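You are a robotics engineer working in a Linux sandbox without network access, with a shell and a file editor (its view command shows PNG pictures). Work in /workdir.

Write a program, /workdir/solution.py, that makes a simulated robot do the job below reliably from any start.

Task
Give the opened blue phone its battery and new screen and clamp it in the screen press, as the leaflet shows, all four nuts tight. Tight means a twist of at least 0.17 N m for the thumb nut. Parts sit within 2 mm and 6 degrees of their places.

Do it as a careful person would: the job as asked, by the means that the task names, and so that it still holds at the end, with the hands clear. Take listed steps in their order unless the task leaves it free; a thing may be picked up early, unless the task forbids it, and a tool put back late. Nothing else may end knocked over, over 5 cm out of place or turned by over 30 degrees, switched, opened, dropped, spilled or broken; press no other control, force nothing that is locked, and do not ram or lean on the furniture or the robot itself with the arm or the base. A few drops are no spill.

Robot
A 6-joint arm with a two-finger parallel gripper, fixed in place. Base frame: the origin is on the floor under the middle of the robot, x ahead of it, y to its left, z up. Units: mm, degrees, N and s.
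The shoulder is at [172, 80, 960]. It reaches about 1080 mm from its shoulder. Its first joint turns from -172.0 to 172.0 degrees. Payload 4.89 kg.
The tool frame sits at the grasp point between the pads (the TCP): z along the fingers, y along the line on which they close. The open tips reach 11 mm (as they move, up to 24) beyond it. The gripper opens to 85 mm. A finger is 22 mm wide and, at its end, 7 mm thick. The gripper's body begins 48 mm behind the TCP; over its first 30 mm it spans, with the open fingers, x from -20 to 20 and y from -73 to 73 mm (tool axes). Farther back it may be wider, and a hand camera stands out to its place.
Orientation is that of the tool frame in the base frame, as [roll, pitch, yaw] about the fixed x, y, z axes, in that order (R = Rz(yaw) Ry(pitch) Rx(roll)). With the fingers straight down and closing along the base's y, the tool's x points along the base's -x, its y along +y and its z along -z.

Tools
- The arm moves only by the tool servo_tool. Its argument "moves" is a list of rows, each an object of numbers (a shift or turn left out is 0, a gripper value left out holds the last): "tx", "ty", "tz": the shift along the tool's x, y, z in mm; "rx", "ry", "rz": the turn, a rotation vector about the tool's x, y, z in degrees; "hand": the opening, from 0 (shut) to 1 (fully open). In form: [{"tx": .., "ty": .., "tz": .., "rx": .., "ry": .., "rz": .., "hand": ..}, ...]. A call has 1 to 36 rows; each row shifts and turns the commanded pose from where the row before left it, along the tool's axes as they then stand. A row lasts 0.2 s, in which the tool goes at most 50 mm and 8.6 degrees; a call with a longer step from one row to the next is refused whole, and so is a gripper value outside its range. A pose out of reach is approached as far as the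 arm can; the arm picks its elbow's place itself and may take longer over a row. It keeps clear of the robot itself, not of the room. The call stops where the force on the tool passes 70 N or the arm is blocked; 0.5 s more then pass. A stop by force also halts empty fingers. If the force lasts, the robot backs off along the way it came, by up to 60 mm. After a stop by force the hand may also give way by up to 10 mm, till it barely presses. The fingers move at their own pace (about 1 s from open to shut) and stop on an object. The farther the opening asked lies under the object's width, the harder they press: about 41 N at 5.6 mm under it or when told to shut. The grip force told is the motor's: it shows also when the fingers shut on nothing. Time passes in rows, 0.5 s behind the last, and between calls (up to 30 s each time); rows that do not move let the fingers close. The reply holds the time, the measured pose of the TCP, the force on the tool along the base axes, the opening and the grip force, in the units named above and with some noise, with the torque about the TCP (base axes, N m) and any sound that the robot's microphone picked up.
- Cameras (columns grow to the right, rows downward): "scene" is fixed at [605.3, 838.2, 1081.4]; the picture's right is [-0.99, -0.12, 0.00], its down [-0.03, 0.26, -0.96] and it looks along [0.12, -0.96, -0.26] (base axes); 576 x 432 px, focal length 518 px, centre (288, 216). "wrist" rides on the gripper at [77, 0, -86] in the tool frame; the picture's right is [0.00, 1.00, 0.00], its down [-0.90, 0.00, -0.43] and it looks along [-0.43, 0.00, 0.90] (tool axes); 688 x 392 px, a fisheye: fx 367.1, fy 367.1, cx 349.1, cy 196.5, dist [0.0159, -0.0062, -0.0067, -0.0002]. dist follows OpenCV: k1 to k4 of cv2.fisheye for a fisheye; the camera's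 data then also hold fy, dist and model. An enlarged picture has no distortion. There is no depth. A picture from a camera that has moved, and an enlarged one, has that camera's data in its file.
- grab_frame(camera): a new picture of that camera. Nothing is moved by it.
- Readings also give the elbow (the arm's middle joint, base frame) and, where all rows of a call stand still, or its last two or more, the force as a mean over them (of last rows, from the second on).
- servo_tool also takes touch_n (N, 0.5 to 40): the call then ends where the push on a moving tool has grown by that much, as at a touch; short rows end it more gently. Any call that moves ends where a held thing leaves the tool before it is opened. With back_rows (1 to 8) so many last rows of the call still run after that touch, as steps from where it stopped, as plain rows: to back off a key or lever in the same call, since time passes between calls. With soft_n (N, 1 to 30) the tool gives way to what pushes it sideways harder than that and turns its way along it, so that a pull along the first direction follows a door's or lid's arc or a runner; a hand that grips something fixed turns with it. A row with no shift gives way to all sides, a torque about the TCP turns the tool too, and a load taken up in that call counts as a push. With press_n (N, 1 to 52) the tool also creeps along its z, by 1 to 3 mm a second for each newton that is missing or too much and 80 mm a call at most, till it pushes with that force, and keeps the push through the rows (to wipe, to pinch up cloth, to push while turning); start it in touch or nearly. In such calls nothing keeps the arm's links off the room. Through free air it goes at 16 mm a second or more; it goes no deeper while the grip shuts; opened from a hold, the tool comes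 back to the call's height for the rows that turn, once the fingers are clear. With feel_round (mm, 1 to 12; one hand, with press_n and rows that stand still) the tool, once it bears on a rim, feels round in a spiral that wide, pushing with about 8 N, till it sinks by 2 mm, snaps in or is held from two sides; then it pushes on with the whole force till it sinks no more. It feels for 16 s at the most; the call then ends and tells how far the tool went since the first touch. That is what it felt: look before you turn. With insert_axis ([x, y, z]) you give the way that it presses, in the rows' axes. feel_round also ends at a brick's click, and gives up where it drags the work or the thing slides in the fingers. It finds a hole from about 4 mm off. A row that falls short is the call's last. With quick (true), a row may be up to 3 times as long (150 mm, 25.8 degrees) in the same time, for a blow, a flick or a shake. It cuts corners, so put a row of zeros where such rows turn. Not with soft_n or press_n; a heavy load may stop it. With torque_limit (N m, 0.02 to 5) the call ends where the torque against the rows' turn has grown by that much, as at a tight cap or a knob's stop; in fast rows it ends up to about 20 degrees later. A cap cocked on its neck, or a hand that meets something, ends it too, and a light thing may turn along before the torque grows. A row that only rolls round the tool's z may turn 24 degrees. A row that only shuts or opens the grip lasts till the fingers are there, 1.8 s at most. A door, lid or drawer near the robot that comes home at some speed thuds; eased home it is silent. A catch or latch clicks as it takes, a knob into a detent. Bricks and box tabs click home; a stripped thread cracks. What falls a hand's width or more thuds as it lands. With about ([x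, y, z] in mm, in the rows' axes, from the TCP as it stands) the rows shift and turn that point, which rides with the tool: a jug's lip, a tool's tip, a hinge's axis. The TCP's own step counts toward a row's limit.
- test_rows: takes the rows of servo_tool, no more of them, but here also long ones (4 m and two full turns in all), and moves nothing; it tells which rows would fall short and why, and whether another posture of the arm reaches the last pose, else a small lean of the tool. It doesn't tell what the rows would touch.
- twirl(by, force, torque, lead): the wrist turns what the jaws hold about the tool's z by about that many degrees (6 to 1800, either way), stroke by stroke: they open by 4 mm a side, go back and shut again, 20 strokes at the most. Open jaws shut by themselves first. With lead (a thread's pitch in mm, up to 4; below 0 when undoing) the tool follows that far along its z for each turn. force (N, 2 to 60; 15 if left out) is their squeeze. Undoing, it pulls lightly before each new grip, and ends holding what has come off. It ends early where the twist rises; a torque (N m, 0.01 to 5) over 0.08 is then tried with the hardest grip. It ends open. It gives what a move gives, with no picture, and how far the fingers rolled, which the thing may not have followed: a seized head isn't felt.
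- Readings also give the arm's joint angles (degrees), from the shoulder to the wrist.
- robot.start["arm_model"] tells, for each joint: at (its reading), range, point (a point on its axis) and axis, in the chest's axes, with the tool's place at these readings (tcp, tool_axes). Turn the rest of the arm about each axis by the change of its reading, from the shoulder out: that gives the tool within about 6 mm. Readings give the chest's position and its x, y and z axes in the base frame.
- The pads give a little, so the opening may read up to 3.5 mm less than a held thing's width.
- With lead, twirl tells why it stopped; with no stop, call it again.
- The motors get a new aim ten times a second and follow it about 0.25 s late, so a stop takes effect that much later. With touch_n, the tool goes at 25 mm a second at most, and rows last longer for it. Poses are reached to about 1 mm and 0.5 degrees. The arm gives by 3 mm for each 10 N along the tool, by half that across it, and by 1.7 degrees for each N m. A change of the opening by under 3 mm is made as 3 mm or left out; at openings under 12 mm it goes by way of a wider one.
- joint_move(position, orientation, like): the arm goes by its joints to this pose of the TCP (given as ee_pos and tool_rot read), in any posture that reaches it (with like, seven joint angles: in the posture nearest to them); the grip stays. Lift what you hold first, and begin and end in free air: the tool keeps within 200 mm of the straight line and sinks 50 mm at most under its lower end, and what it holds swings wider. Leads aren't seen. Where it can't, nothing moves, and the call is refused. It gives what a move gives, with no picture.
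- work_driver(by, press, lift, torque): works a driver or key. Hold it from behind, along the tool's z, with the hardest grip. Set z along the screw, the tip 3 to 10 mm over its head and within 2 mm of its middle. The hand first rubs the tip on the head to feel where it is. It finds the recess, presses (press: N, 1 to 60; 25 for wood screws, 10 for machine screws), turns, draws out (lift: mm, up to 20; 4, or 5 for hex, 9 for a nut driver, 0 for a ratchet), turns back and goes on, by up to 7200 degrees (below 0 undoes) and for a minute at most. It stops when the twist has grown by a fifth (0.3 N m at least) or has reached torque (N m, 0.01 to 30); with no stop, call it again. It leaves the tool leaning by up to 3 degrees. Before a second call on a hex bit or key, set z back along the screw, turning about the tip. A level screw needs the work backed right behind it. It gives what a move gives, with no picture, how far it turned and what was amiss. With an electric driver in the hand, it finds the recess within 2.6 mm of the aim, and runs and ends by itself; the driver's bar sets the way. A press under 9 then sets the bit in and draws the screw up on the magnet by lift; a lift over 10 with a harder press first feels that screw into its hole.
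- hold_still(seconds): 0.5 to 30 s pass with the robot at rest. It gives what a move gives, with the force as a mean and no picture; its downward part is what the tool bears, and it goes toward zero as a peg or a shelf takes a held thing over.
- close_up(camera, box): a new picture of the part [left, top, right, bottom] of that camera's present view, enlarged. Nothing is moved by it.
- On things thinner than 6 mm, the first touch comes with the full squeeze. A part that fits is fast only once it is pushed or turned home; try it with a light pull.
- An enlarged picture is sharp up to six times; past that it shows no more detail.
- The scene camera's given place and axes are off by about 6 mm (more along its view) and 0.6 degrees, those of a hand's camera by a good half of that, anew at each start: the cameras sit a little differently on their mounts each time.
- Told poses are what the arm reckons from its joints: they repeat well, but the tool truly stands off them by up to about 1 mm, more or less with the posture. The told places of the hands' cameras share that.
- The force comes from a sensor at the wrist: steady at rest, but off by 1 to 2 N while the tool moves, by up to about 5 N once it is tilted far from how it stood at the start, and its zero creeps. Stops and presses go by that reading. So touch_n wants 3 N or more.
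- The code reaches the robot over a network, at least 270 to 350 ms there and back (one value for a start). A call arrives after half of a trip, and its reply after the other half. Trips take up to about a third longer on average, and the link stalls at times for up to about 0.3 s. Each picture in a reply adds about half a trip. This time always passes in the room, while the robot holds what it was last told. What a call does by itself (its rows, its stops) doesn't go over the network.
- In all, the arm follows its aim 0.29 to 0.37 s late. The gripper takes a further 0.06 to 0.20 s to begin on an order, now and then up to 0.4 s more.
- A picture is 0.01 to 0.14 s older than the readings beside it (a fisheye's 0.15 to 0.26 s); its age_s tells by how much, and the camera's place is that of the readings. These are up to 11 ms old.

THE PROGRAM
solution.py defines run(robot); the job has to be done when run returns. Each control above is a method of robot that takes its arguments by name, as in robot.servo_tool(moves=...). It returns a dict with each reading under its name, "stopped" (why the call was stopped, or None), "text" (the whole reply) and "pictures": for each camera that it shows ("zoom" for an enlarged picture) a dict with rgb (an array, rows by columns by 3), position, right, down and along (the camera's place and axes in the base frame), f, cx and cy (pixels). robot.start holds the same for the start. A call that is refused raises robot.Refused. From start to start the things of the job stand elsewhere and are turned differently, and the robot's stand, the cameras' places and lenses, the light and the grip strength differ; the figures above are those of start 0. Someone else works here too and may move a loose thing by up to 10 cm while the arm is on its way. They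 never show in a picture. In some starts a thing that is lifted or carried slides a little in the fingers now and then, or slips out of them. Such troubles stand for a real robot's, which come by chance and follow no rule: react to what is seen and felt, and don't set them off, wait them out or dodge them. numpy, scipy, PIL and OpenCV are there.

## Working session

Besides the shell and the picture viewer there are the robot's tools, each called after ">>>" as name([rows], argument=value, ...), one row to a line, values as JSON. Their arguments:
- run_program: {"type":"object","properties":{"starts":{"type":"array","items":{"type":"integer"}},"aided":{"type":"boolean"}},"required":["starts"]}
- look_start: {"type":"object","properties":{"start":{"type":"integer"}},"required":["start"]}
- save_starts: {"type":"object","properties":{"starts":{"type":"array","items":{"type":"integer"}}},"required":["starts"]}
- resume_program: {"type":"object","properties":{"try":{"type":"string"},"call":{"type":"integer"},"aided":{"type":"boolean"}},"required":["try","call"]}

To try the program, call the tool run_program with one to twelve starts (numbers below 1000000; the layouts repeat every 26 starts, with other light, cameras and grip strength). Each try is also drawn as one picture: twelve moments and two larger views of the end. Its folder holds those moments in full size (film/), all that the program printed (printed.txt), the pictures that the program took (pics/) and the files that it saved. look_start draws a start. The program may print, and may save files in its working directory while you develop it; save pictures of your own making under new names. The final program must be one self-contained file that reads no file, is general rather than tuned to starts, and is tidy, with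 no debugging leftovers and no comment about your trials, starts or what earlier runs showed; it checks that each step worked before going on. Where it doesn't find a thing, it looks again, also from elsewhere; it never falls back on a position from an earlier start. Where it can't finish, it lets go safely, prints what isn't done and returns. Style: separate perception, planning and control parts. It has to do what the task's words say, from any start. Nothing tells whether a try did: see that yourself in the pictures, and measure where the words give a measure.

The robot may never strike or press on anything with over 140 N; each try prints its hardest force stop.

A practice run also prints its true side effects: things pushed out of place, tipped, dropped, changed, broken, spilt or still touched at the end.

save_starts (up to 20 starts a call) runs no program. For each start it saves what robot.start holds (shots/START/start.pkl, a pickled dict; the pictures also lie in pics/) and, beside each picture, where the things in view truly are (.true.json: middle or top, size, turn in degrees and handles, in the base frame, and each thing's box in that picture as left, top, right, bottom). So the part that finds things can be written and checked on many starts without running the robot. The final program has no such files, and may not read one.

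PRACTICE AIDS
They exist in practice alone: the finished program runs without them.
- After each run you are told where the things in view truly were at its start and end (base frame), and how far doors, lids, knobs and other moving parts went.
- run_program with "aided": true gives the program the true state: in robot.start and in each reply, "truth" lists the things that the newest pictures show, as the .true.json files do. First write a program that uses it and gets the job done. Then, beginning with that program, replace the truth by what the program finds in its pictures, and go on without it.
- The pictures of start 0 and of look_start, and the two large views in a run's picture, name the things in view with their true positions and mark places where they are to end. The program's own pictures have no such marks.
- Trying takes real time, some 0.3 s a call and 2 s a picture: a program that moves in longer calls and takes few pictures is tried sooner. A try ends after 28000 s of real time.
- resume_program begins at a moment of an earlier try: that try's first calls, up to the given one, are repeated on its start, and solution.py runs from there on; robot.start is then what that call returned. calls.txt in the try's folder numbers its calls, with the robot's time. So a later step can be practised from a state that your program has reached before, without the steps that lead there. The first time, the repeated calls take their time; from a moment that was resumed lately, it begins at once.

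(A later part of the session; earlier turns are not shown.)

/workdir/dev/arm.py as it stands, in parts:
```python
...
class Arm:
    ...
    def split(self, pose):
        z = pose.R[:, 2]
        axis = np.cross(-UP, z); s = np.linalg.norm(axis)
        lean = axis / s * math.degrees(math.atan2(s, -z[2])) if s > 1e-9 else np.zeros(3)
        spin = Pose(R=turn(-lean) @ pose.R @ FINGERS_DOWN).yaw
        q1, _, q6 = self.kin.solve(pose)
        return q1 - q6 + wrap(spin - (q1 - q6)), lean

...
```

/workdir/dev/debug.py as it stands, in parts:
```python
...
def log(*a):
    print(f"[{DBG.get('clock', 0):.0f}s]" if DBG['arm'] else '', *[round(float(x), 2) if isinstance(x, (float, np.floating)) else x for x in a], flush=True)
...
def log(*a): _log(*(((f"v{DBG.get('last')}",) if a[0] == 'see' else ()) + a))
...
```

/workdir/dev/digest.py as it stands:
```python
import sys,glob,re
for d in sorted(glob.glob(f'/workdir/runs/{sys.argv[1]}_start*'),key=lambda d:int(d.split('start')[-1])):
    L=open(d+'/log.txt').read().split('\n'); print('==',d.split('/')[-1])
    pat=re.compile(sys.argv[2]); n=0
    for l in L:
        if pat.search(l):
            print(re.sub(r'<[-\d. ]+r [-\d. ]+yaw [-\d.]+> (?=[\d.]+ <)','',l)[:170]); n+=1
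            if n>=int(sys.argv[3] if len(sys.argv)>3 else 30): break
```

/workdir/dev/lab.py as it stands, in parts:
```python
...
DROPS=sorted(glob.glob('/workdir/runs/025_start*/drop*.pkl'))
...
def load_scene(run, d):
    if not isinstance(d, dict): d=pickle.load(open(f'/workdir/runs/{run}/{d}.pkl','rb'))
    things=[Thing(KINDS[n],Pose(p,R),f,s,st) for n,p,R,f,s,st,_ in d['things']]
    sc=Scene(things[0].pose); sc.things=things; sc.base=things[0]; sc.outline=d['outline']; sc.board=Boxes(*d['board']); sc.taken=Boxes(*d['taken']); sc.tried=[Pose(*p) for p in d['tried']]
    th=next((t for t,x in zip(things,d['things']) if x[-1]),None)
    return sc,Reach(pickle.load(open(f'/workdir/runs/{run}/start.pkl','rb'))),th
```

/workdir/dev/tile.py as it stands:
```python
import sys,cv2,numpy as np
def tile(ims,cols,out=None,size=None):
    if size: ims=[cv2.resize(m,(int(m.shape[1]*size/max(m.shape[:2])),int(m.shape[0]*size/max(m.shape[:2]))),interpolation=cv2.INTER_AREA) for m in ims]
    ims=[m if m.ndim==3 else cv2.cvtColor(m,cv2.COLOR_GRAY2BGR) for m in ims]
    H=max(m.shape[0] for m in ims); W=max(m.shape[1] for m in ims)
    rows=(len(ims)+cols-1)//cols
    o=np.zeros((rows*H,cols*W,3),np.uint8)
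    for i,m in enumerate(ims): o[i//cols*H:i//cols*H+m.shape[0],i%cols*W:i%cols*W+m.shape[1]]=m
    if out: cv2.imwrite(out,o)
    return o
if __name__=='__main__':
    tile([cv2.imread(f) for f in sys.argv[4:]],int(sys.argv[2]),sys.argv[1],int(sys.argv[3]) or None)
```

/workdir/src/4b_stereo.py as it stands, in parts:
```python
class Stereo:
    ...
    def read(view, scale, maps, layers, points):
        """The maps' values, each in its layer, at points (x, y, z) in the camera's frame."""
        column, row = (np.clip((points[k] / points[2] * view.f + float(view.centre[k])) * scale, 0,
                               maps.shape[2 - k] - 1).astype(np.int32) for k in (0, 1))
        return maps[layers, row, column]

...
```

>>> run_program(starts=[27,30,35,39,42,45,46,49,51,64,66,70], aided=true)

```text
start 27: the program ran to its end; ended at 2432 s after 942 calls; force stops 0; side effects: none; picture: runs/031_start27/film.png
truly, at the start (base frame, mm): press base middle [746.0, -206.0, 775.0], turned -83.0 degrees; end stop middle [728.0, -538.0, 757.0], turned -69.0 degrees; end stop middle [720.0, -359.0, 757.0], turned 74.0 degrees; thick pad middle [762.0, -80.0, 746.0], turned -87.0 degrees; top pad middle [560.0, -65.0, 746.0], turned -94.0 degrees; opened phone middle [755.0, 22.0, 746.0], turned -89.0 degrees; flat battery middle [590.0, 140.0, 756.0], turned -85.0 degrees; new screen middle [598.0, 55.0, 755.0], turned -85.0 degrees; press plate middle [802.0, 116.0, 746.0], turned -105.0 degrees; clamp bar middle [634.0, -543.0, 747.0], turned 24.0 degrees; clamp bar middle [821.0, -444.0, 747.0], turned -168.0 degrees; thumb nut middle [660.0, -56.0, 749.0], turned 136.0 degrees; thumb nut middle [597.0, -415.0, 749.0], turned -61.0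 degrees; thumb nut middle [550.0, -298.0, 749.0], turned -88.0 degrees; thumb nut middle [529.0, -351.0, 749.0], turned -53.0 degrees; parts board middle [595.0, 92.0, 748.0], turned -85.0 degrees
truly, at the end (base frame, mm): press base middle [746.0, -206.0, 775.0], turned -83.0 degrees; end stop middle [810.0, -197.0, 771.0], turned -83.0 degrees; end stop middle [681.0, -214.0, 771.0], turned 97.0 degrees; thick pad middle [746.0, -205.0, 760.0], turned -83.0 degrees; top pad middle [746.0, -205.0, 777.0], turned -83.0 degrees; opened phone middle [746.0, -205.0, 768.0], turned -82.0 degrees; press plate middle [746.0, -206.0, 785.0], turned -83.0 degrees; clamp bar middle [777.0, -202.0, 794.0], turned -83.0 degrees; clamp bar middle [714.0, -210.0, 794.0], turned -83.0 degrees; thumb nut middle [772.0, -157.0, 806.0], turned -165.0 degrees; thumb nut middle [720.0, -254.0, 806.0], turned 1.0 degrees; thumb nut middle [783.0, -246.0, 806.0], turned -28.0 degrees; thumb nut middle [708.0, -165.0, 806.0], turned -16.0 degrees; leaflet middle [1005.0, -127.0, 875.0], turned -86.0 degrees; parts board middle [595.0, 92.0, 748.0], turned -85.0 degrees

start 30: the program ran to its end; ended at 2751 s after 1062 calls; force stops 0; side effects: none; picture: runs/031_start30/film.png
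truly, at the start (base frame, mm): press base middle [656.0, -58.0, 775.0], turned 80.0 degrees; end stop middle [820.0, -43.0, 757.0], turned 96.0 degrees; end stop middle [548.0, -192.0, 757.0], turned 78.0 degrees; thick pad middle [836.0, 71.0, 746.0], turned -94.0 degrees; top pad middle [573.0, 71.0, 746.0], turned -88.0 degrees; opened phone middle [840.0, 170.0, 746.0], turned 81.0 degrees; flat battery middle [625.0, 261.0, 756.0], turned -72.0 degrees; new screen middle [651.0, 179.0, 755.0], turned -72.0 degrees; press plate middle [927.0, 269.0, 746.0], turned 76.0 degrees; clamp bar middle [617.0, -257.0, 747.0], turned -113.0 degrees; clamp bar middle [540.0, -312.0, 747.0], turned 80.0 degrees; thumb nut middle [772.0, -174.0, 749.0], turned 154.0 degrees; thumb nut middle [782.0, -315.0, 749.0], turned 129.0 degrees; thumb nut middle [701.0, -266.0, 749.0], turned 8.0 degrees; thumb nut middle [508.0, -106.0, 749.0], turned -169.0 degrees; zoom lens middle [590.0, -554.0, 789.0], turned -90.0 degrees
truly, at the end (base frame, mm): press base middle [655.0, -52.0, 775.0], turned 77.0 degrees; end stop middle [592.0, -38.0, 771.0], turned 77.0 degrees; end stop middle [719.0, -67.0, 771.0], turned -103.0 degrees; thick pad middle [656.0, -53.0, 760.0], turned -103.0 degrees; top pad middle [656.0, -52.0, 777.0], turned 77.0 degrees; opened phone middle [656.0, -52.0, 768.0], turned 77.0 degrees; press plate middle [656.0, -52.0, 785.0], turned 77.0 degrees; clamp bar middle [687.0, -60.0, 794.0], turned 77.0 degrees; clamp bar middle [624.0, -46.0, 794.0], turned 77.0 degrees; thumb nut middle [614.0, -89.0, 806.0], turned 88.0 degrees; thumb nut middle [696.0, -15.0, 806.0], turned -154.0 degrees; thumb nut middle [634.0, -1.0, 806.0], turned 87.0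 degrees; thumb nut middle [677.0, -103.0, 806.0], turned 177.0 degrees; parts board middle [640.0, 215.0, 748.0], turned -72.0 degrees; leaflet middle [1076.0, -74.0, 875.0], turned -84.0 degrees

start 35: the program ran to its end; ended at 2804 s after 1083 calls; force stops 0; side effects: none; picture: runs/031_start35/film.png
truly, at the start (base frame, mm): press base middle [853.0, -95.0, 775.0], turned 3.0 degrees; end stop middle [856.0, -346.0, 757.0], turned -40.0 degrees; end stop middle [976.0, -230.0, 757.0], turned 47.0 degrees; thick pad middle [882.0, 69.0, 746.0], turned -86.0 degrees; top pad middle [665.0, -117.0, 746.0], turned 4.0 degrees; opened phone middle [869.0, 158.0, 746.0], turned -96.0 degrees; flat battery middle [683.0, 162.0, 756.0], turned -86.0 degrees; new screen middle [689.0, 76.0, 755.0], turned -86.0 degrees; press plate middle [945.0, 270.0, 746.0], turned -180.0 degrees; clamp bar middle [659.0, -352.0, 747.0], turned 14.0 degrees; clamp bar middle [759.0, -362.0, 747.0], turned 72.0 degrees; thumb nut middle [795.0, -238.0, 749.0], turned -112.0 degrees; thumb nut middle [658.0, -223.0, 749.0], turned -175.0 degrees; thumb nut middle [972.0, -111.0, 749.0], turned -141.0 degrees; thumb nut middle [939.0, -310.0, 749.0], turned 27.0 degrees; parts board middle [687.0, 114.0, 748.0], turned -86.0 degrees
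truly, at the end (base frame, mm): press base middle [853.0, -95.0, 775.0], turned 3.0 degrees; end stop middle [858.0, -160.0, 771.0], turned -177.0 degrees; end stop middle [850.0, -30.0, 771.0], turned 3.0 degrees; thick pad middle [854.0, -95.0, 760.0], turned -177.0 degrees; top pad middle [854.0, -95.0, 777.0], turned 3.0 degrees; opened phone middle [854.0, -94.0, 768.0], turned 3.0 degrees; press plate middle [854.0, -95.0, 785.0], turned 3.0 degrees; clamp bar middle [852.0, -63.0, 794.0], turned 3.0 degrees; clamp bar middle [856.0, -127.0, 794.0], turned -177.0 degrees; thumb nut middle [810.0, -129.0, 806.0], turned -141.0 degrees; thumb nut middle [896.0, -60.0, 806.0], turned 27.0 degrees; thumb nut middle [807.0, -65.0, 806.0], turned 88.0 degrees; thumb nut middle [900.0, -124.0, 806.0], turned -137.0 degrees; leaflet middle [1154.0, 47.0, 875.0], turned -89.0 degrees; parts board middle [687.0, 114.0, 748.0], turned -86.0 degrees

start 39: the program ran to its end; ended at 2968 s after 1148 calls; force stops 0; side effects: none; picture: runs/031_start39/film.png
truly, at the start (base frame, mm): press base middle [808.0, -216.0, 775.0], turned 67.0 degrees; end stop middle [633.0, -201.0, 757.0], turned -35.0 degrees; end stop middle [631.0, -310.0, 757.0], turned -179.0 degrees; thick pad middle [831.0, -76.0, 746.0], turned -88.0 degrees; top pad middle [612.0, -95.0, 746.0], turned -91.0 degrees; opened phone middle [828.0, 10.0, 746.0], turned -93.0 degrees; flat battery middle [669.0, 136.0, 756.0], turned -95.0 degrees; new screen middle [661.0, 50.0, 755.0], turned -95.0 degrees; press plate middle [1017.0, 86.0, 746.0], turned 67.0 degrees; clamp bar middle [664.0, -463.0, 747.0], turned -79.0 degrees; clamp bar middle [876.0, -361.0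, 747.0], turned -179.0 degrees; thumb nut middle [898.0, -489.0, 749.0], turned 112.0 degrees; thumb nut middle [780.0, -396.0, 749.0], turned 81.0 degrees; thumb nut middle [821.0, -531.0, 749.0], turned 151.0 degrees; thumb nut middle [602.0, -491.0, 749.0], turned -78.0 degrees; parts board middle [664.0, 88.0, 748.0], turned -95.0 degrees
truly, at the end (base frame, mm): press base middle [808.0, -216.0, 775.0], turned 67.0 degrees; end stop middle [868.0, -242.0, 771.0], turned -113.0 degrees; end stop middle [749.0, -190.0, 771.0], turned 67.0 degrees; thick pad middle [809.0, -216.0, 760.0], turned -113.0 degrees; top pad middle [809.0, -216.0, 777.0], turned -113.0 degrees; opened phone middle [809.0, -216.0, 768.0], turned 67.0 degrees; press plate middle [808.0, -216.0, 785.0], turned 67.0 degrees; clamp bar middle [779.0, -204.0, 794.0], turned -113.0 degrees; clamp bar middle [838.0, -229.0, 794.0], turned 67.0 degrees; thumb nut middle [855.0, -187.0, 806.0], turned 179.0 degrees; thumb nut middle [820.0, -270.0, 806.0], turned 138.0 degrees; thumb nut middle [761.0, -244.0, 806.0], turned -134.0 degrees; thumb nut middle [797.0, -162.0, 806.0], turned 16.0 degrees; leaflet middle [1075.0, -212.0, 875.0], turned -91.0 degrees; parts board middle [664.0, 88.0, 748.0], turned -95.0 degrees

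start 42: the program ran to its end; ended at 2827 s after 1059 calls; force stops 0; side effects: none; picture: runs/031_start42/film.png
truly, at the start (base frame, mm): press base middle [763.0, -95.0, 775.0], turned -96.0 degrees; end stop middle [927.0, -131.0, 757.0], turned 28.0 degrees; end stop middle [652.0, -246.0, 757.0], turned 145.0 degrees; thick pad middle [855.0, 31.0, 746.0], turned -101.0 degrees; top pad middle [777.0, -287.0, 746.0], turned -152.0 degrees; opened phone middle [815.0, 122.0, 746.0], turned 92.0 degrees; flat battery middle [659.0, 191.0, 756.0], turned -108.0 degrees; new screen middle [633.0, 109.0, 755.0], turned -108.0 degrees; press plate middle [934.0, 235.0, 746.0], turned -91.0 degrees; clamp bar middle [611.0, -390.0, 747.0], turned 68.0 degrees; clamp bar middle [974.0, -406.0, 747.0], turned 136.0 degrees; thumb nut middle [889.0, -422.0, 749.0], turned 13.0 degrees; thumb nut middle [680.0, -410.0, 749.0], turned 156.0 degrees; thumb nut middle [580.0, -236.0, 749.0], turned 144.0 degrees; thumb nut middle [604.0, -88.0, 749.0], turned 172.0 degrees; zoom lens middle [640.0, -604.0, 789.0], turned -90.0 degrees
truly, at the end (base frame, mm): press base middle [763.0, -95.0, 775.0], turned -96.0 degrees; end stop middle [828.0, -102.0, 771.0], turned -96.0 degrees; end stop middle [699.0, -89.0, 771.0], turned 84.0 degrees; thick pad middle [763.0, -95.0, 760.0], turned -96.0 degrees; top pad middle [764.0, -96.0, 777.0], turned -96.0 degrees; opened phone middle [763.0, -95.0, 768.0], turned -96.0 degrees; press plate middle [763.0, -95.0, 785.0], turned -96.0 degrees; clamp bar middle [795.0, -99.0, 794.0], turned 84.0 degrees; clamp bar middle [732.0, -93.0, 794.0], turned 84.0 degrees; thumb nut middle [727.0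, -137.0, 806.0], turned 88.0 degrees; thumb nut middle [800.0, -54.0, 806.0], turned -11.0 degrees; thumb nut middle [736.0, -47.0, 806.0], turned -163.0 degrees; thumb nut middle [790.0, -143.0, 806.0], turned -132.0 degrees; parts board middle [644.0, 145.0, 748.0], turned -108.0 degrees; leaflet middle [1108.0, -129.0, 875.0], turned -94.0 degrees

start 45: the program ran to its end; ended at 2301 s after 938 calls; force stops 0; side effects: none; picture: runs/031_start45/film.png
truly, at the start (base frame, mm): press base middle [872.0, -153.0, 775.0], turned 89.0 degrees; end stop middle [964.0, -379.0, 757.0], turned 117.0 degrees; end stop middle [619.0, -340.0, 757.0], turned -1.0 degrees; thick pad middle [717.0, -165.0, 746.0], turned -177.0 degrees; top pad middle [670.0, -44.0, 746.0], turned -94.0 degrees; opened phone middle [943.0, 6.0, 746.0], turned 70.0 degrees; flat battery middle [700.0, 147.0, 756.0], turned -91.0 degrees; new screen middle [698.0, 61.0, 755.0], turned -91.0 degrees; press plate middle [899.0, 155.0, 746.0], turned -114.0 degrees; clamp bar middle [809.0, -332.0, 747.0], turned 103.0 degrees; clamp bar middle [694.0, -468.0, 747.0], turned -153.0 degrees; thumb nut middle [803.0, -420.0, 749.0], turned 169.0 degrees; thumb nut middle [940.0, -255.0, 749.0], turned 143.0 degrees; thumb nut middle [639.0, -139.0, 749.0], turned 172.0 degrees; thumb nut middle [703.0, -341.0, 749.0], turned -69.0 degrees
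truly, at the end (base frame, mm): press base middle [872.0, -153.0, 775.0], turned 89.0 degrees; end stop middle [807.0, -152.0, 771.0], turned 90.0 degrees; end stop middle [938.0, -154.0, 771.0], turned -91.0 degrees; thick pad middle [873.0, -153.0, 760.0], turned -91.0 degrees; top pad middle [873.0, -153.0, 777.0], turned -91.0 degrees; opened phone middle [872.0, -153.0, 768.0], turned 89.0 degrees; press plate middle [873.0, -153.0, 785.0], turned -91.0 degrees; clamp bar middle [904.0, -153.0, 794.0], turned 89.0 degrees; clamp bar middle [840.0, -153.0, 794.0], turned 90.0 degrees; thumb nut middle [840.0, -198.0, 806.0], turned -95.0 degrees; thumb nut middle [905.0, -108.0, 806.0], turned -157.0 degrees; thumb nut middle [841.0, -108.0, 806.0], turned -127.0 degrees; thumb nut middle [904.0, -198.0, 806.0], turned -106.0 degrees; leaflet middle [1149.0, -176.0, 875.0], turned -88.0 degrees; parts board middle [699.0, 99.0, 748.0], turned -91.0 degrees; burnt heater middle [895.0, 285.0, 780.0], turned -90.0 degrees

start 46: the program ran to its end; ended at 2110 s after 787 calls; force stops 0; side effects: none; picture: runs/031_start46/film.png
truly, at the start (base frame, mm): press base middle [809.0, -109.0, 775.0], turned -84.0 degrees; end stop middle [713.0, -403.0, 757.0], turned 76.0 degrees; end stop middle [634.0, -364.0, 757.0], turned 72.0 degrees; thick pad middle [848.0, 22.0, 746.0], turned -88.0 degrees; top pad middle [604.0, -96.0, 746.0], turned -58.0 degrees; opened phone middle [817.0, 104.0, 746.0], turned -96.0 degrees; flat battery middle [642.0, 188.0, 756.0], turned -95.0 degrees; new screen middle [634.0, 102.0, 755.0], turned -95.0 degrees; press plate middle [880.0, 218.0, 746.0], turned -65.0 degrees; clamp bar middle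 [858.0, -374.0, 747.0], turned -83.0 degrees; clamp bar middle [684.0, -252.0, 747.0], turned 3.0 degrees; thumb nut middle [654.0, 11.0, 749.0], turned -21.0 degrees; thumb nut middle [761.0, -325.0, 749.0], turned 108.0 degrees; thumb nut middle [594.0, -252.0, 749.0], turned -127.0 degrees; thumb nut middle [940.0, -328.0, 749.0], turned 157.0 degrees; zoom lens middle [640.0, -604.0, 789.0], turned -90.0 degrees
truly, at the end (base frame, mm): press base middle [809.0, -109.0, 775.0], turned -84.0 degrees; end stop middle [874.0, -102.0, 771.0], turned -84.0 degrees; end stop middle [745.0, -116.0, 771.0], turned 96.0 degrees; thick pad middle [809.0, -109.0, 760.0], turned -84.0 degrees; top pad middle [604.0, -96.0, 746.0], turned -58.0 degrees; opened phone middle [809.0, -109.0, 768.0], turned -84.0 degrees; flat battery middle [799.0, -110.0, 768.0], turned -85.0 degrees; new screen middle [797.0, 55.0, 743.0], turned -90.0 degrees; press plate middle [880.0, 218.0, 746.0], turned -65.0 degrees; clamp bar middle [858.0, -374.0, 747.0], turned -83.0 degrees; clamp bar middle [684.0, -252.0, 747.0], turned 3.0 degrees; thumb nut middle [654.0, 11.0, 749.0], turned -21.0 degrees; thumb nut middle [761.0, -325.0, 749.0], turned 117.0 degrees; thumb nut middle [594.0, -252.0, 749.0], turned -127.0 degrees; thumb nut middle [940.0, -328.0, 749.0], turned 157.0 degrees; parts board middle [638.0, 140.0, 748.0], turned -95.0 degrees

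start 49: the program ran to its end; ended at 2396 s after 947 calls; force stops 0; side effects: none; picture: runs/031_start49/film.png
truly, at the start (base frame, mm): press base middle [819.0, -148.0, 775.0], turned -93.0 degrees; end stop middle [787.0, -360.0, 757.0], turned 168.0 degrees; end stop middle [906.0, -407.0, 757.0], turned 91.0 degrees; thick pad middle [898.0, -27.0, 746.0], turned -88.0 degrees; top pad middle [706.0, -15.0, 746.0], turned -102.0 degrees; opened phone middle [867.0, 68.0, 746.0], turned -91.0 degrees; flat battery middle [687.0, 184.0, 756.0], turned -83.0 degrees; new screen middle [697.0, 99.0, 755.0], turned -83.0 degrees; press plate middle [947.0, 158.0, 746.0], turned -85.0 degrees; clamp bar middle [614.0, -327.0, 747.0], turned -96.0 degrees; clamp bar middle [654.0, -479.0, 747.0], turned 109.0 degrees; thumb nut middle [964.0, -463.0, 749.0], turned -52.0 degrees; thumb nut middle [674.0, -193.0, 749.0], turned -99.0 degrees; thumb nut middle [859.0, -291.0, 749.0], turned -115.0 degrees; thumb nut middle [762.0, -433.0, 749.0], turned 114.0 degrees; parts board middle [692.0, 136.0, 748.0], turned -83.0 degrees
truly, at the end (base frame, mm): press base middle [819.0, -148.0, 775.0], turned -93.0 degrees; end stop middle [754.0, -145.0, 771.0], turned 87.0 degrees; end stop middle [884.0, -152.0, 771.0], turned -93.0 degrees; thick pad middle [819.0, -148.0, 760.0], turned -93.0 degrees; top pad middle [819.0, -149.0, 777.0], turned -93.0 degrees; opened phone middle [820.0, -149.0, 768.0], turned -93.0 degrees; press plate middle [819.0, -148.0, 785.0], turned -93.0 degrees; clamp bar middle [851.0, -151.0, 794.0], turned 87.0 degrees; clamp bar middle [787.0, -147.0, 794.0], turned 87.0 degrees; thumb nut middle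 [785.0, -191.0, 806.0], turned -159.0 degrees; thumb nut middle [849.0, -195.0, 806.0], turned -56.0 degrees; thumb nut middle [854.0, -105.0, 806.0], turned -31.0 degrees; thumb nut middle [790.0, -101.0, 806.0], turned -159.0 degrees; leaflet middle [1134.0, -195.0, 875.0], turned -98.0 degrees; parts board middle [692.0, 136.0, 748.0], turned -83.0 degrees

start 51: the program ran to its end; ended at 2704 s after 1022 calls; force stops 0; side effects: none; picture: runs/031_start51/film.png
truly, at the start (base frame, mm): press base middle [841.0, -48.0, 775.0], turned -98.0 degrees; end stop middle [643.0, -117.0, 757.0], turned -179.0 degrees; end stop middle [813.0, -275.0, 757.0], turned -90.0 degrees; thick pad middle [880.0, 73.0, 746.0], turned -90.0 degrees; top pad middle [732.0, 92.0, 746.0], turned -90.0 degrees; opened phone middle [958.0, 160.0, 746.0], turned -82.0 degrees; flat battery middle [688.0, 277.0, 756.0], turned -89.0 degrees; new screen middle [690.0, 191.0, 755.0], turned -89.0 degrees; press plate middle [931.0, 255.0, 746.0], turned -92.0 degrees; clamp bar middle [733.0, -377.0, 747.0], turned 139.0 degrees; clamp bar middle [1015.0, -138.0, 747.0], turned -67.0 degrees; thumb nut middle [930.0, -168.0, 749.0], turned 130.0 degrees; thumb nut middle [625.0, 50.0, 749.0], turned 152.0 degrees; thumb nut middle [870.0, -294.0, 749.0], turned 1.0 degrees; thumb nut middle [739.0, -165.0, 749.0], turned 122.0 degrees; zoom lens middle [690.0, -554.0, 789.0], turned -90.0 degrees
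truly, at the end (base frame, mm): press base middle [841.0, -48.0, 775.0], turned -98.0 degrees; end stop middle [777.0, -39.0, 771.0], turned 82.0 degrees; end stop middle [906.0, -57.0, 771.0], turned -98.0 degrees; thick pad middle [842.0, -48.0, 760.0], turned -98.0 degrees; top pad middle [842.0, -48.0, 777.0], turned 82.0 degrees; opened phone middle [842.0, -48.0, 768.0], turned -98.0 degrees; press plate middle [841.0, -48.0, 785.0], turned -98.0 degrees; clamp bar middle [872.0, -53.0, 794.0], turned 82.0 degrees; clamp bar middle [809.0, -44.0, 794.0], turned -98.0 degrees; thumb nut middle [803.0, -88.0, 806.0], turned 166.0 degrees; thumb nut middle [866.0, -97.0, 806.0], turned -163.0 degrees; thumb nut middle [879.0, -8.0, 806.0], turned 151.0 degrees; thumb nut middle [816.0, 1.0, 806.0], turned -148.0 degrees; leaflet middle [1173.0, -110.0, 875.0], turned -85.0 degrees; parts board middle [689.0, 229.0, 748.0], turned -89.0 degrees

start 64: the program ran to its end; ended at 2595 s after 1032 calls; force stops 0; side effects: none; picture: runs/031_start64/film.png
truly, at the start (base frame, mm): press base middle [877.0, -116.0, 775.0], turned -93.0 degrees; end stop middle [876.0, -314.0, 757.0], turned -144.0 degrees; end stop middle [858.0, -403.0, 757.0], turned -82.0 degrees; thick pad middle [948.0, 9.0, 746.0], turned 103.0 degrees; top pad middle [783.0, 20.0, 746.0], turned -96.0 degrees; opened phone middle [988.0, 113.0, 746.0], turned -84.0 degrees; flat battery middle [775.0, 221.0, 756.0], turned -111.0 degrees; new screen middle [744.0, 141.0, 755.0], turned -111.0 degrees; press plate middle [976.0, 243.0, 746.0], turned -102.0 degrees; clamp bar middle [759.0, -397.0, 747.0], turned -176.0 degrees; clamp bar middle [714.0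, -143.0, 747.0], turned 131.0 degrees; thumb nut middle [988.0, -242.0, 749.0], turned -26.0 degrees; thumb nut middle [936.0, -241.0, 749.0], turned -172.0 degrees; thumb nut middle [774.0, -294.0, 749.0], turned -142.0 degrees; thumb nut middle [1040.0, -86.0, 749.0], turned 173.0 degrees; zoom lens middle [740.0, -604.0, 789.0], turned -90.0 degrees
truly, at the end (base frame, mm): press base middle [877.0, -116.0, 775.0], turned -93.0 degrees; end stop middle [811.0, -113.0, 771.0], turned 87.0 degrees; end stop middle [942.0, -120.0, 771.0], turned -93.0 degrees; thick pad middle [877.0, -116.0, 760.0], turned 87.0 degrees; top pad middle [877.0, -116.0, 777.0], turned 87.0 degrees; opened phone middle [877.0, -117.0, 768.0], turned -93.0 degrees; press plate middle [876.0, -116.0, 785.0], turned -93.0 degrees; clamp bar middle [845.0, -115.0, 794.0], turned 87.0 degrees; clamp bar middle [909.0, -118.0, 794.0], turned 87.0 degrees; thumb nut middle [911.0, -73.0, 806.0], turned 21.0 degrees; thumb nut middle [847.0, -70.0, 806.0], turned -158.0 degrees; thumb nut middle [906.0, -163.0, 806.0], turned -85.0 degrees; thumb nut middle [842.0, -159.0, 806.0], turned -129.0 degrees; leaflet middle [1215.0, -106.0, 875.0], turned -78.0 degrees; parts board middle [758.0, 176.0, 748.0], turned -111.0 degrees

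start 66: the program ran to its end; ended at 1932 s after 764 calls; force stops 0; side effects: none; picture: runs/031_start66/film.png
truly, at the start (base frame, mm): press base middle [824.0, -152.0, 775.0], turned -90.0 degrees; end stop middle [869.0, -282.0, 757.0], turned -104.0 degrees; end stop middle [811.0, -483.0, 757.0], turned 17.0 degrees; thick pad middle [938.0, -35.0, 746.0], turned 81.0 degrees; top pad middle [658.0, -99.0, 746.0], turned -158.0 degrees; opened phone middle [905.0, 76.0, 746.0], turned -90.0 degrees; flat battery middle [714.0, 161.0, 756.0], turned -94.0 degrees; new screen middle [707.0, 75.0, 755.0], turned -94.0 degrees; press plate middle [877.0, 184.0, 746.0], turned -112.0 degrees; clamp bar middle [650.0, -299.0, 747.0], turned -35.0 degrees; clamp bar middle [1030.0, -390.0, 747.0], turned 85.0 degrees; thumb nut middle [882.0, -432.0, 749.0], turned -41.0 degrees; thumb nut middle [938.0, -413.0, 749.0], turned 91.0 degrees; thumb nut middle [783.0, -416.0, 749.0], turned 48.0 degrees; thumb nut middle [653.0, -393.0, 749.0], turned -60.0 degrees; parts board middle [710.0, 113.0, 748.0], turned -94.0 degrees
truly, at the end (base frame, mm): press base middle [824.0, -152.0, 775.0], turned -90.0 degrees; end stop middle [759.0, -152.0, 771.0], turned 90.0 degrees; end stop middle [889.0, -152.0, 771.0], turned -90.0 degrees; thick pad middle [824.0, -152.0, 760.0], turned 90.0 degrees; top pad middle [825.0, -152.0, 777.0], turned -90.0 degrees; opened phone middle [825.0, -152.0, 768.0], turned -90.0 degrees; press plate middle [824.0, -152.0, 785.0], turned -90.0 degrees; clamp bar middle [856.0, -153.0, 794.0], turned -90.0 degrees; clamp bar middle [792.0, -152.0, 794.0], turned 90.0 degrees; thumb nut middle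 [856.0, -107.0, 806.0], turned 55.0 degrees; thumb nut middle [792.0, -197.0, 806.0], turned 159.0 degrees; thumb nut middle [792.0, -107.0, 806.0], turned 138.0 degrees; thumb nut middle [856.0, -197.0, 806.0], turned 24.0 degrees; parts board middle [710.0, 113.0, 748.0], turned -94.0 degrees; leaflet middle [1163.0, -63.0, 875.0], turned -80.0 degrees

start 70: the program ran to its end; ended at 2779 s after 1053 calls; force stops 0; side effects: none; picture: runs/031_start70/film.png
truly, at the start (base frame, mm): press base middle [900.0, -112.0, 775.0], turned -89.0 degrees; end stop middle [952.0, -233.0, 757.0], turned 17.0 degrees; end stop middle [1006.0, -379.0, 757.0], turned 118.0 degrees; thick pad middle [947.0, 34.0, 746.0], turned -92.0 degrees; top pad middle [703.0, -47.0, 746.0], turned -167.0 degrees; opened phone middle [916.0, 114.0, 746.0], turned -87.0 degrees; flat battery middle [759.0, 186.0, 756.0], turned -87.0 degrees; new screen middle [763.0, 100.0, 755.0], turned -87.0 degrees; press plate middle [980.0, 223.0, 746.0], turned 126.0 degrees; clamp bar middle [826.0, -348.0, 747.0], turned 92.0 degrees; clamp bar middle [695.0, -296.0, 747.0], turned -128.0 degrees; thumb nut middle [825.0, -9.0, 749.0], turned 111.0 degrees; thumb nut middle [768.0, -277.0, 749.0], turned 66.0 degrees; thumb nut middle [1046.0, -34.0, 749.0], turned 2.0 degrees; thumb nut middle [983.0, -297.0, 749.0], turned 98.0 degrees; parts board middle [761.0, 138.0, 748.0], turned -87.0 degrees
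truly, at the end (base frame, mm): press base middle [900.0, -112.0, 775.0], turned -89.0 degrees; end stop middle [834.0, -113.0, 771.0], turned 91.0 degrees; end stop middle [965.0, -110.0, 771.0], turned -89.0 degrees; thick pad middle [900.0, -112.0, 760.0], turned -89.0 degrees; top pad middle [899.0, -112.0, 777.0], turned -88.0 degrees; opened phone middle [899.0, -112.0, 768.0], turned -89.0 degrees; press plate middle [899.0, -112.0, 785.0], turned 91.0 degrees; clamp bar middle [867.0, -113.0, 794.0], turned 92.0 degrees; clamp bar middle [931.0, -111.0, 794.0], turned 91.0 degrees; thumb nut middle [866.0, -67.0, 806.0], turned -155.0 degrees; thumb nut middle [933.0, -156.0, 806.0], turned -35.0 degrees; thumb nut middle [869.0, -157.0, 806.0], turned 57.0 degrees; thumb nut middle [930.0, -66.0, 806.0], turned 151.0 degrees; parts board middle [761.0, 138.0, 748.0], turned -87.0 degrees; leaflet middle [1201.0, -7.0, 875.0], turned -97.0 degrees
```

```bash
cd /workdir; grep -nE "TROUBLE|INJECT|plan |placed|in place|best|Stopped|take back|gripped|met |set down" runs/031_start46/log.txt | tail -90 | cut -c1-220
```

```text
178:[899s] plan fit flat battery (89.99999999999999, array([0., 0., 0.])) [ 0.    0.   20.23] 8 0
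180:[919s] gripped 36.1 20.8 [0.1 0.3 0.3]
189:[957s] placed flat battery <-0.11 -0.21 0.62 r 0.1 0.0 yaw -0.34> 0.99
193:[961s] plan fit new screen (89.99999999999999, array([0., 0., 0.])) [ 0.    0.   17.96] 8 0
195:[980s] gripped 53.7 21.2 [-0.2 -0.4  0.1]
196:[982s] INJECT 6 new screen 2 [652.1  80.7 845.2]
197:[982s] TROUBLE Trouble('the part slipped out of the fingers')
202:[1020s] placed flat battery <-0.10 -0.21 0.53 r 0.1 -0.1 yaw -0.33> 0.99
205:[1037s]   views 129-131 best 1.19 at [634.01 101.95 755.58] 0 truth ([634.0, 102.0, 755.0], 0, 'err 0')
206:[1037s] plan fit new screen (89.99999999999999, array([0., 0., 0.])) [ 0.    0.   17.96] 8 0
208:[1053s] gripped 53.7 20.8 [-0.1 -0.2  0.6]
209:[1056s] INJECT 7 new screen 12 [ 809.3 -109.4  845. ]
210:[1056s] TROUBLE Trouble('the part slipped out of the fingers')
213:[1107s]   views 138-140 best 1.16 at [773.02 -22.5  744.61] 180 truth ([773.0, -22.0, 743.0], 180, 'err 0')
218:[1115s] placed flat battery <-0.12 -0.22 0.52 r 0.1 -0.0 yaw -0.34> 0.99
221:[1131s]   views 143-145 best 1.20 at [773.32 -22.59 744.94] 179 truth ([773.0, -22.0, 743.0], 180, 'err 1')
223:[1131s] plan drag new screen [<773.32 -22.61 769.89 r 90.0 155.9 yaw 120.00>, <807.96 -2.61 769.89 r 90.0 155.9 yaw 120.00>]
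227:[1198s]   views 151-153 best 1.09 at [806.68  -4.16 744.7 ] 180 truth ([806.0, -4.0, 743.0], 180, 'err 1')
230:[1219s]   views 154-156 best 1.11 at [806.63  -4.39 744.73] 180 truth ([806.0, -4.0, 743.0], 180, 'err 1')
232:[1219s] plan rescue new screen w 54.0 bite 2 slack 4 (-175.14108979159096, array([-0.22,  0.  ,  0.  ])) (0.0, array([ 0.  , -0.09,  0.  ])) <819.46 28.69 743.39 r 127.3 -127.3 yaw -90.00> 180
233:[1235s] gripped 53.7 20.1 [0.  0.8 0.7]
236:[1252s] set down <-0.87 -0.29 -0.44 r 0.1 0.1 yaw 0.20> [-0.6  0.1  1.1]
238:[1270s]   views 157-159 best 1.10 at [820.07  28.56 744.74] 180 truth ([820.0, 29.0, 743.0], 180, 'err 0')
240:[1270s] plan rescue new screen w 54.0 bite 2 slack 8 (-0.18462510923367845, array([ 0.22,  0.  , -0.  ])) (0.0, array([ 0.  ,  0.09, -0.  ])) <798.88 40.69 743.39 r -127.3 -127.3 yaw 90.00> 180
241:[1288s] gripped 53.7 21.0 [0.1 0.5 0.5]
244:[1300s] set down <0.31 -0.19 -0.44 r 0.1 0.0 yaw 0.20> [0.  0.1 1. ]
246:[1319s]   views 160-162 best 1.13 at [799.24  40.4  744.74] 180 truth ([799.0, 41.0, 743.0], 180, 'err 1')
248:[1319s] plan rescue new screen w 54.0 bite 2 slack 8 (-0.19601892562727652, array([ 0.19,  0.  , -0.  ])) (0.0, array([ 0.  ,  0.11, -0.  ])) <799.22 33.93 743.39 r -127.3 -127.3 yaw 90.00> 180
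249:[1336s] gripped 53.7 19.6 [0.1 0.1 1.1]
252:[1348s] set down <-0.14 -0.33 -0.64 r 0.2 -0.1 yaw -0.20> [-0.8  0.2  1.3]
254:[1366s]   views 163-165 best 1.11 at [799.12  33.38 744.77] 180 truth ([799.0, 34.0, 743.0], 180, 'err 1')
256:[1366s] plan rescue new screen w 54.0 bite 2 slack 8 (-179.60756529350826, array([-0.16,  0.  ,  0.  ])) (0.0, array([ 0.  , -0.15,  0.  ])) <799.51 26.93 743.39 r -127.3 -127.3 yaw 90.00> 180
257:[1382s] gripped 53.7 21.0 [-0.2  0.   0.5]
260:[1398s] set down <-0.24 -0.53 -0.14 r 0.1 0.1 yaw -0.00> [-0.3  0.4  1.1]
262:[1416s]   views 166-168 best 1.10 at [799.64  26.4  744.72] 180 truth ([799.0, 27.0, 743.0], 180, 'err 1')
264:[1416s] plan rescue new screen w 54.0 bite 2 slack 8 (-179.90274553357673, array([-0.17, -0.  ,  0.  ])) (0.0, array([ 0. , -0.1,  0. ])) <798.96 39.30 743.39 r -127.3 127.3 yaw -90.00> 180
265:[1434s] gripped 53.7 19.8 [-0.4 -0.1  0.8]
268:[1451s] set down <-0.08 -0.00 -0.44 r 0.2 -0.1 yaw 0.20> [ 0.4 -0.1  0.9]
270:[1469s]   views 169-171 best 1.10 at [799.01  39.14 744.76] 180 truth ([799.0, 40.0, 743.0], 180, 'err 1')
272:[1469s] plan rescue new screen w 54.0 bite 2 slack 8 (-0.3173145283000771, array([ 0.23, -0.  ,  0.  ])) (0.0, array([ 0.  ,  0.11, -0.  ])) <799.28 32.69 743.39 r 127.3 127.3 yaw 90.00> 180
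273:[1487s] gripped 53.7 20.7 [ 0.  -0.2  0.3]
276:[1500s] set down <0.21 -0.49 -0.04 r 0.1 -0.2 yaw -0.20> [ 0.1 -0.3  0.4]
278:[1518s]   views 172-174 best 1.10 at [799.43  32.31 744.73] 180 truth ([799.0, 33.0, 743.0], 180, 'err 1')
280:[1518s] plan rescue new screen w 54.0 bite 2 slack 8 (-179.74227868338718, array([-0.19, -0.  ,  0.  ])) (0.0, array([ 0. , -0.1,  0. ])) <799.55 25.85 743.39 r -127.3 127.3 yaw -90.00> 180
281:[1536s] gripped 53.7 20.6 [-0.2 -0.1  0.4]
284:[1553s] set down <-0.69 -0.65 -0.34 r 0.1 -0.1 yaw 0.10> [-0.5 -0.1  1.2]
286:[1572s]   views 175-177 best 1.12 at [800.14  25.46 744.75] 180 truth ([800.0, 26.0, 743.0], 180, 'err 1')
288:[1572s] plan rescue new screen w 54.0 bite 2 slack 8 (-0.200946659636419, array([ 0.23,  0.  , -0.  ])) (0.0, array([ 0. ,  0.1, -0. ])) <799.01 38.34 743.39 r 127.3 127.3 yaw 90.00> 180
289:[1590s] gripped 53.7 20.4 [-0.3 -0.4  0.6]
292:[1604s] set down <0.54 -0.54 -0.64 r 0.3 0.1 yaw -0.00> [-0.1 -0.3  0.9]
294:[1621s]   views 178-180 best 1.11 at [798.32  37.62 744.72] 180 truth ([798.0, 38.0, 743.0], 180, 'err 0')
296:[1621s] plan rescue new screen w 54.0 bite 2 slack 8 (-179.95179354410055, array([-0.11, -0.  ,  0.  ])) (0.0, array([ 0.  , -0.13,  0.  ])) <799.34 31.21 743.39 r 127.3 -127.3 yaw -90.00> 180
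297:[1637s] gripped 53.7 20.9 [0.  0.  2.2]
300:[1656s] set down <-0.60 -0.71 -0.74 r 0.0 0.0 yaw 0.40> [ 0.2 -0.6  0.8]
302:[1674s]   views 181-183 best 1.11 at [799.69  31.04 744.71] 180 truth ([799.0, 32.0, 743.0], 180, 'err 1')
304:[1674s] plan rescue new screen w 54.0 bite 2 slack 8 (-0.12630307510319547, array([ 0.19,  0.  , -0.  ])) (0.0, array([ 0.  ,  0.09, -0.  ])) <799.59 24.58 743.39 r -127.3 -127.3 yaw 90.00> 180
305:[1692s] gripped 53.7 16.9 [-0.4 -0.4  1.2]
308:[1705s] set down <0.12 -0.18 -0.55 r 0.1 0.0 yaw -0.00> [-0.2 -0.3  0.9]
310:[1722s]   views 184-186 best 1.11 at [800.21  24.26 744.74] 180 truth ([800.0, 25.0, 743.0], 180, 'err 1')
312:[1722s] plan rescue new screen w 54.0 bite 2 slack 8 (-179.85341223551848, array([-0.23,  0.  ,  0.  ])) (0.0, array([ 0. , -0.1,  0. ])) <819.04 38.14 743.39 r 127.3 127.3 yaw 90.00> 180
313:[1739s] gripped 53.7 20.0 [ 0.2 -0.5  0.5]
315:[1744s] INJECT 8 new screen 7 [835.6  27.1 934.8]
316:[1744s] TROUBLE Trouble('the part slipped out of the fingers')
319:[1797s]   views 192-194 best 1.10 at [802.25  17.23 744.72] 180 truth ([802.0, 18.0, 743.0], 180, 'err 1')
324:[1806s] placed flat battery <-0.10 -0.23 0.53 r 0.1 -0.1 yaw -0.34> 0.99
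327:[1822s]   views 197-199 best 1.11 at [802.41  17.35 744.7 ] 180 truth ([802.0, 18.0, 743.0], 180, 'err 1')
329:[1822s] plan rescue new screen w 54.0 bite 2 slack 8 (10.11879345377376, array([ 0.22, -0.  ,  0.  ])) (0.0, array([ 0.  ,  0.06, -0.  ])) <799.38 30.19 743.39 r -127.3 127.3 yaw -90.00> 180
330:[1840s] gripped 53.7 21.0 [-0.2 -0.2  0.5]
333:[1852s] set down <0.70 -0.39 -0.35 r 0.1 -0.1 yaw 0.10> [-1.   0.2  1.4]
335:[1870s]   views 200-202 best 1.11 at [798.51  29.59 744.77] 180 truth ([798.0, 30.0, 743.0], 180, 'err 1')
337:[1870s] plan rescue new screen w 54.0 bite 2 slack 8 (-0.07652249620547386, array([ 0.2, -0. ,  0. ])) (0.0, array([ 0.  ,  0.14, -0.  ])) <799.64 23.17 743.39 r -127.3 127.3 yaw -90.00> 180
338:[1888s] gripped 53.7 20.1 [-0.3 -0.4  0.4]
341:[1902s] set down <0.58 -0.37 0.06 r 0.2 -0.2 yaw 0.10> [-0.9  0.   0.7]
343:[1920s]   views 203-205 best 1.10 at [798.5   22.31 744.74] 180 truth ([798.0, 23.0, 743.0], 180, 'err 1')
345:[1920s] plan rescue new screen w 54.0 bite 2 slack 8 (-179.98164510144784, array([-0.23,  0.  ,  0.  ])) (29.999999999999996, array([ 0. , -0.1,  0. ])) <779.18 34.29 743.39 r 90.0 155.9 yaw 120.00> 180
346:[1937s] gripped 53.7 17.2 [-0.3 -0.2  1.2]
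349:[1955s] set down <-0.33 -0.86 -0.54 r -0.2 -0.1 yaw -0.00> [-0.4  0.1  1.1]
351:[1972s]   views 206-208 best 1.15 at [779.84  33.89 744.78] 180 truth ([779.0, 34.0, 743.0], 180, 'err 1')
353:[1972s] plan rescue new screen w 54.0 bite 2 slack 8 (-150.01779681144478, array([-0.27,  0.  ,  0.  ])) (0.0, array([ 0.  , -0.11,  0.  ])) <798.46 47.69 743.39 r -127.3 127.3 yaw -90.00> 180
354:[1988s] gripped 53.7 17.4 [-0.7  0.1  0.2]
357:[2004s] set down <-0.08 0.61 -0.44 r -0.1 -0.2 yaw 0.00> [-1.1 -0.2  1.4]
359:[2022s]   views 209-211 best 1.10 at [798.92  48.2  744.66] 180 truth ([799.0, 49.0, 743.0], 180, 'err 1')
361:[2022s] plan rescue new screen w 54.0 bite 2 slack 8 (-0.1351381676126655, array([ 0.22, -0.  ,  0.  ])) (0.0, array([ 0.  ,  0.02, -0.  ])) <797.48 61.05 743.39 r 127.3 127.3 yaw 90.00> 180
362:[2040s] gripped 53.7 20.2 [-0.7 -0.6  0.8]
365:[2053s] set down <0.19 0.15 -0.16 r 0.2 -0.0 yaw 0.10> [-0.9  0.   1.3]
367:[2072s]   views 212-214 best 1.13 at [797.01  60.83 744.71] 180 truth ([797.0, 61.0, 743.0], 180, 'err 0')
369:[2072s] plan rescue new screen w 54.0 bite 2 slack 8 (0.1906043117127372, array([ 0.19, -0.  ,  0.  ])) (0.0, array([ 0.  ,  0.08, -0.  ])) <798.00 54.43 743.39 r -127.3 127.3 yaw -90.00> 180
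370:[2089s] gripped 53.7 17.3 [-0.5 -0.1  0.2]
373:[2102s] set down <0.13 0.17 -0.85 r 0.0 -0.1 yaw 0.00> [-1.  -0.6  0.8]
374:Stopped because no attempt worked. Not done: putting in the new screen, putting in the top pad, putting in the press plate, putting in the clamp bar, putting in the clamp bar, putting in the thumb nut, putting in the
```

```bash
cd /workdir && python dev/digest.py 031 "take back|free above False|Stopped|clamped|CRASH|Traceback" 20; grep -h TROUBLE runs/031_*/log.txt | sed 's/.*TROUBLE//' | sort | uniq -c | sort -rn; grep -c INJECT runs/031_*/log.txt
```

```text
== 031_start27
The phone is clamped in the press.
== 031_start30
The phone is clamped in the press.
== 031_start35
The phone is clamped in the press.
== 031_start39
The phone is clamped in the press.
== 031_start42
[2205s] free above False
The phone is clamped in the press.
== 031_start45
The phone is clamped in the press.
== 031_start46
Stopped because no attempt worked. Not done: putting in the new screen, putting in the top pad, putting in the press plate, putting in the clamp bar, putting in the clamp
== 031_start49
The phone is clamped in the press.
== 031_start51
The phone is clamped in the press.
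== 031_start64
The phone is clamped in the press.
== 031_start66
The phone is clamped in the press.
== 031_start70
The phone is clamped in the press.
    135  Trouble('the part slipped out of the fingers')
      4  Trouble('the new screen is not between the fingers')
      3  Trouble('the thick pad is not between the fingers')
      2  Trouble('the top pad is no longer under the hand')
      2  Trouble('the end stop is no longer under the hand')
      1  Trouble('the top pad is not where it was')
      1  Trouble('the top pad is not between the fingers')
      1  Trouble('the thumb nut is no longer under the hand')
      1  Trouble('the clamp bar is no longer under the hand')
      1  Trouble('no top pad was found')
runs/031_start27/log.txt:9
runs/031_start30/log.txt:12
runs/031_start35/log.txt:10
runs/031_start39/log.txt:12
runs/031_start42/log.txt:12
runs/031_start45/log.txt:12
runs/031_start46/log.txt:8
runs/031_start49/log.txt:11
runs/031_start51/log.txt:11
runs/031_start64/log.txt:12
runs/031_start66/log.txt:7
runs/031_start70/log.txt:12
```

```bash
cd /workdir && python - <<'E'
import glob,re,collections
real=collections.Counter(); runs=0; per=[]
for f in sorted(glob.glob('runs/0*_start*/log.txt')):
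    r=f.split('/')[1]
    if r[:3] not in('018','024','026','028','029','031'): continue
    L=open(f).read().split('\n'); runs+=1; n=0; k=None; picks=0
    for i,l in enumerate(L):
        m=re.search(r'plan (fit|park|rescue) ([a-z ]+?) (\(|w )',l)
        if m: k=m[2]; picks+=1
        if 'slipped out' in l and 'INJECT' not in L[i-1]: real[k]+=1; n+=1
    per.append(n)
print(runs,real,collections.Counter(per))
flip=collections.Counter(); drops=collections.Counter()
for f in sorted(glob.glob('runs/0*_start*/log.txt')):
    if f.split('/')[1][:3] not in('026','029','031'): continue
    L=open(f).read().split('\n'); k=None
    for i,l in enumerate(L):
        m=re.search(r'INJECT \d+ ([a-z ]+?) \d',l)
        if m: k=m[1]; drops[k]+=1
        m=re.search(r"truth \(\[.*?\], (\d+), 'err (\d+)'",l)
        if m and k and int(m[2])<6:
            flip[k,'flat' if int(m[1])<3 else 'lean' if int(m[1])<80 else 'side' if int(m[1])<100 else 'flipped']+=1; k=None
print(drops); print(sorted(flip.items()))
E
```

```text
72 Counter({'thumb nut': 13, 'new screen': 8, 'press plate': 7, 'opened phone': 6, 'clamp bar': 5, 'flat battery': 5, 'thick pad': 4, 'end stop': 4, 'top pad': 3}) Counter({0: 49, 2: 8, 1: 8, 3: 3, 5: 1, 4: 1, 6: 1, 7: 1})
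Counter({'thumb nut': 81, 'end stop': 68, 'clamp bar': 45, 'thick pad': 30, 'new screen': 30, 'opened phone': 26, 'press plate': 25, 'flat battery': 22, 'top pad': 16})
[(('clamp bar', 'flat'), 31), (('clamp bar', 'flipped'), 4), (('clamp bar', 'lean'), 4), (('clamp bar', 'side'), 6), (('end stop', 'flat'), 27), (('end stop', 'flipped'), 2), (('end stop', 'lean'), 8), (('end stop', 'side'), 31), (('flat battery', 'flat'), 13), (('flat battery', 'flipped'), 2), (('flat battery', 'lean'), 5), (('flat battery', 'side'), 2), (('new screen', 'flat'), 11), (('new screen', 'flipped'), 2), (('new screen', 'lean'), 17), (('opened phone', 'flat'), 17), (('opened phone', 'flipped'), 4), (('opened phone', 'lean'), 5), (('press plate', 'flat'), 21), (('press plate', 'flipped'), 2), (('press plate', 'lean'), 2), (('thick pad', 'flat'), 18), (('thick pad', 'flipped'), 2), (('thick pad', 'lean'), 10), (('thumb nut', 'flat'), 58), (('thumb nut', 'flipped'), 18), (('thumb nut', 'lean'), 3), (('thumb nut', 'side'), 2), (('top pad', 'flat'), 7), (('top pad', 'flipped'), 2), (('top pad', 'lean'), 7)]
```

```bash
cd /workdir && python - <<'E'
import glob,re,collections
for f in sorted(glob.glob('runs/0*_start*/log.txt')):
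    if f.split('/')[1][:3] not in('026','028','029','031'): continue
    L=open(f).read().split('\n'); last=None; seq=[]
    for i,l in enumerate(L):
        m=re.search(r"best ([\d.]+) at \[.*?\] (\d+) truth",l)
        if m and float(m[1])>.7:
            k=re.search(r'located ([a-z ]+) \[',L[i-1])[1]
            if k in('opened phone','flat battery','new screen'): seq.append((k,int(m[2]),l.split('s]')[0][1:]))
    for k in('opened phone','flat battery','new screen'):
        s=[(t,at) for kk,t,at in seq if kk==k]
        if any(t>80 for t,_ in s): print(f.split('/')[1],k,s[:14])
E
python - <<'E'
exec(open('/workdir/dev/lab.py').read())
c=0
for f in DROPS:
    d=pickle.load(open(f,'rb'))
    if d['kind'] in('opened phone','flat battery','new screen'):
        t=[t['tilt'] for t in d['truth'] if t['name']==d['kind']][:1]; print(d['kind'][-4:],t,end='; ')
sc,reach,th=load_scene('031_start46','plan156'); print(reach.hand,reach.wrist,reach.span,reach.side,reach.origin)
E
```

```text
026_start12 flat battery [(85, '1169'), (83, '1226'), (0, '1280')]
026_start14 opened phone [(180, '935'), (180, '956'), (34, '1021'), (0, '1079')]
026_start6 flat battery [(91, '999'), (91, '1020'), (180, '1071'), (0, '1124')]
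026_start9 opened phone [(0, '544'), (18, '623'), (18, '645'), (162, '723'), (162, '745'), (180, '798'), (0, '857'), (0, '933')]
029_start31 flat battery [(157, '320'), (156, '343'), (0, '397'), (0, '473')]
029_start67 opened phone [(180, '398'), (180, '418'), (34, '482'), (0, '538')]
031_start35 flat battery [(164, '1060'), (164, '1084'), (0, '1140')]
031_start46 new screen [(0, '1037'), (180, '1107'), (179, '1131'), (180, '1198'), (180, '1219'), (180, '1270'), (180, '1319'), (180, '1366'), (180, '1416'), (180, '1469'), (180, '1518'), (180, '1572'), (180, '1621'), (180, '1674')]
031_start70 opened phone [(0, '612'), (179, '691'), (180, '717'), (180, '796'), (180, '816'), (7, '878'), (7, '963'), (7, '990'), (0, '1078')]
tery [0]; reen [6]; hone [15]; reen [20]; tery [10]; reen [0]; tery [28]; hone [45]; tery [18]; reen [6]; hone [3]; reen [64]; hone [59]; tery [180]; hone [5]; reen [20]; tery [1]; 242.02499999999986 99.99444506775 816.9876972270093 133.98456750800003 [ 60.   0. 960.]
```

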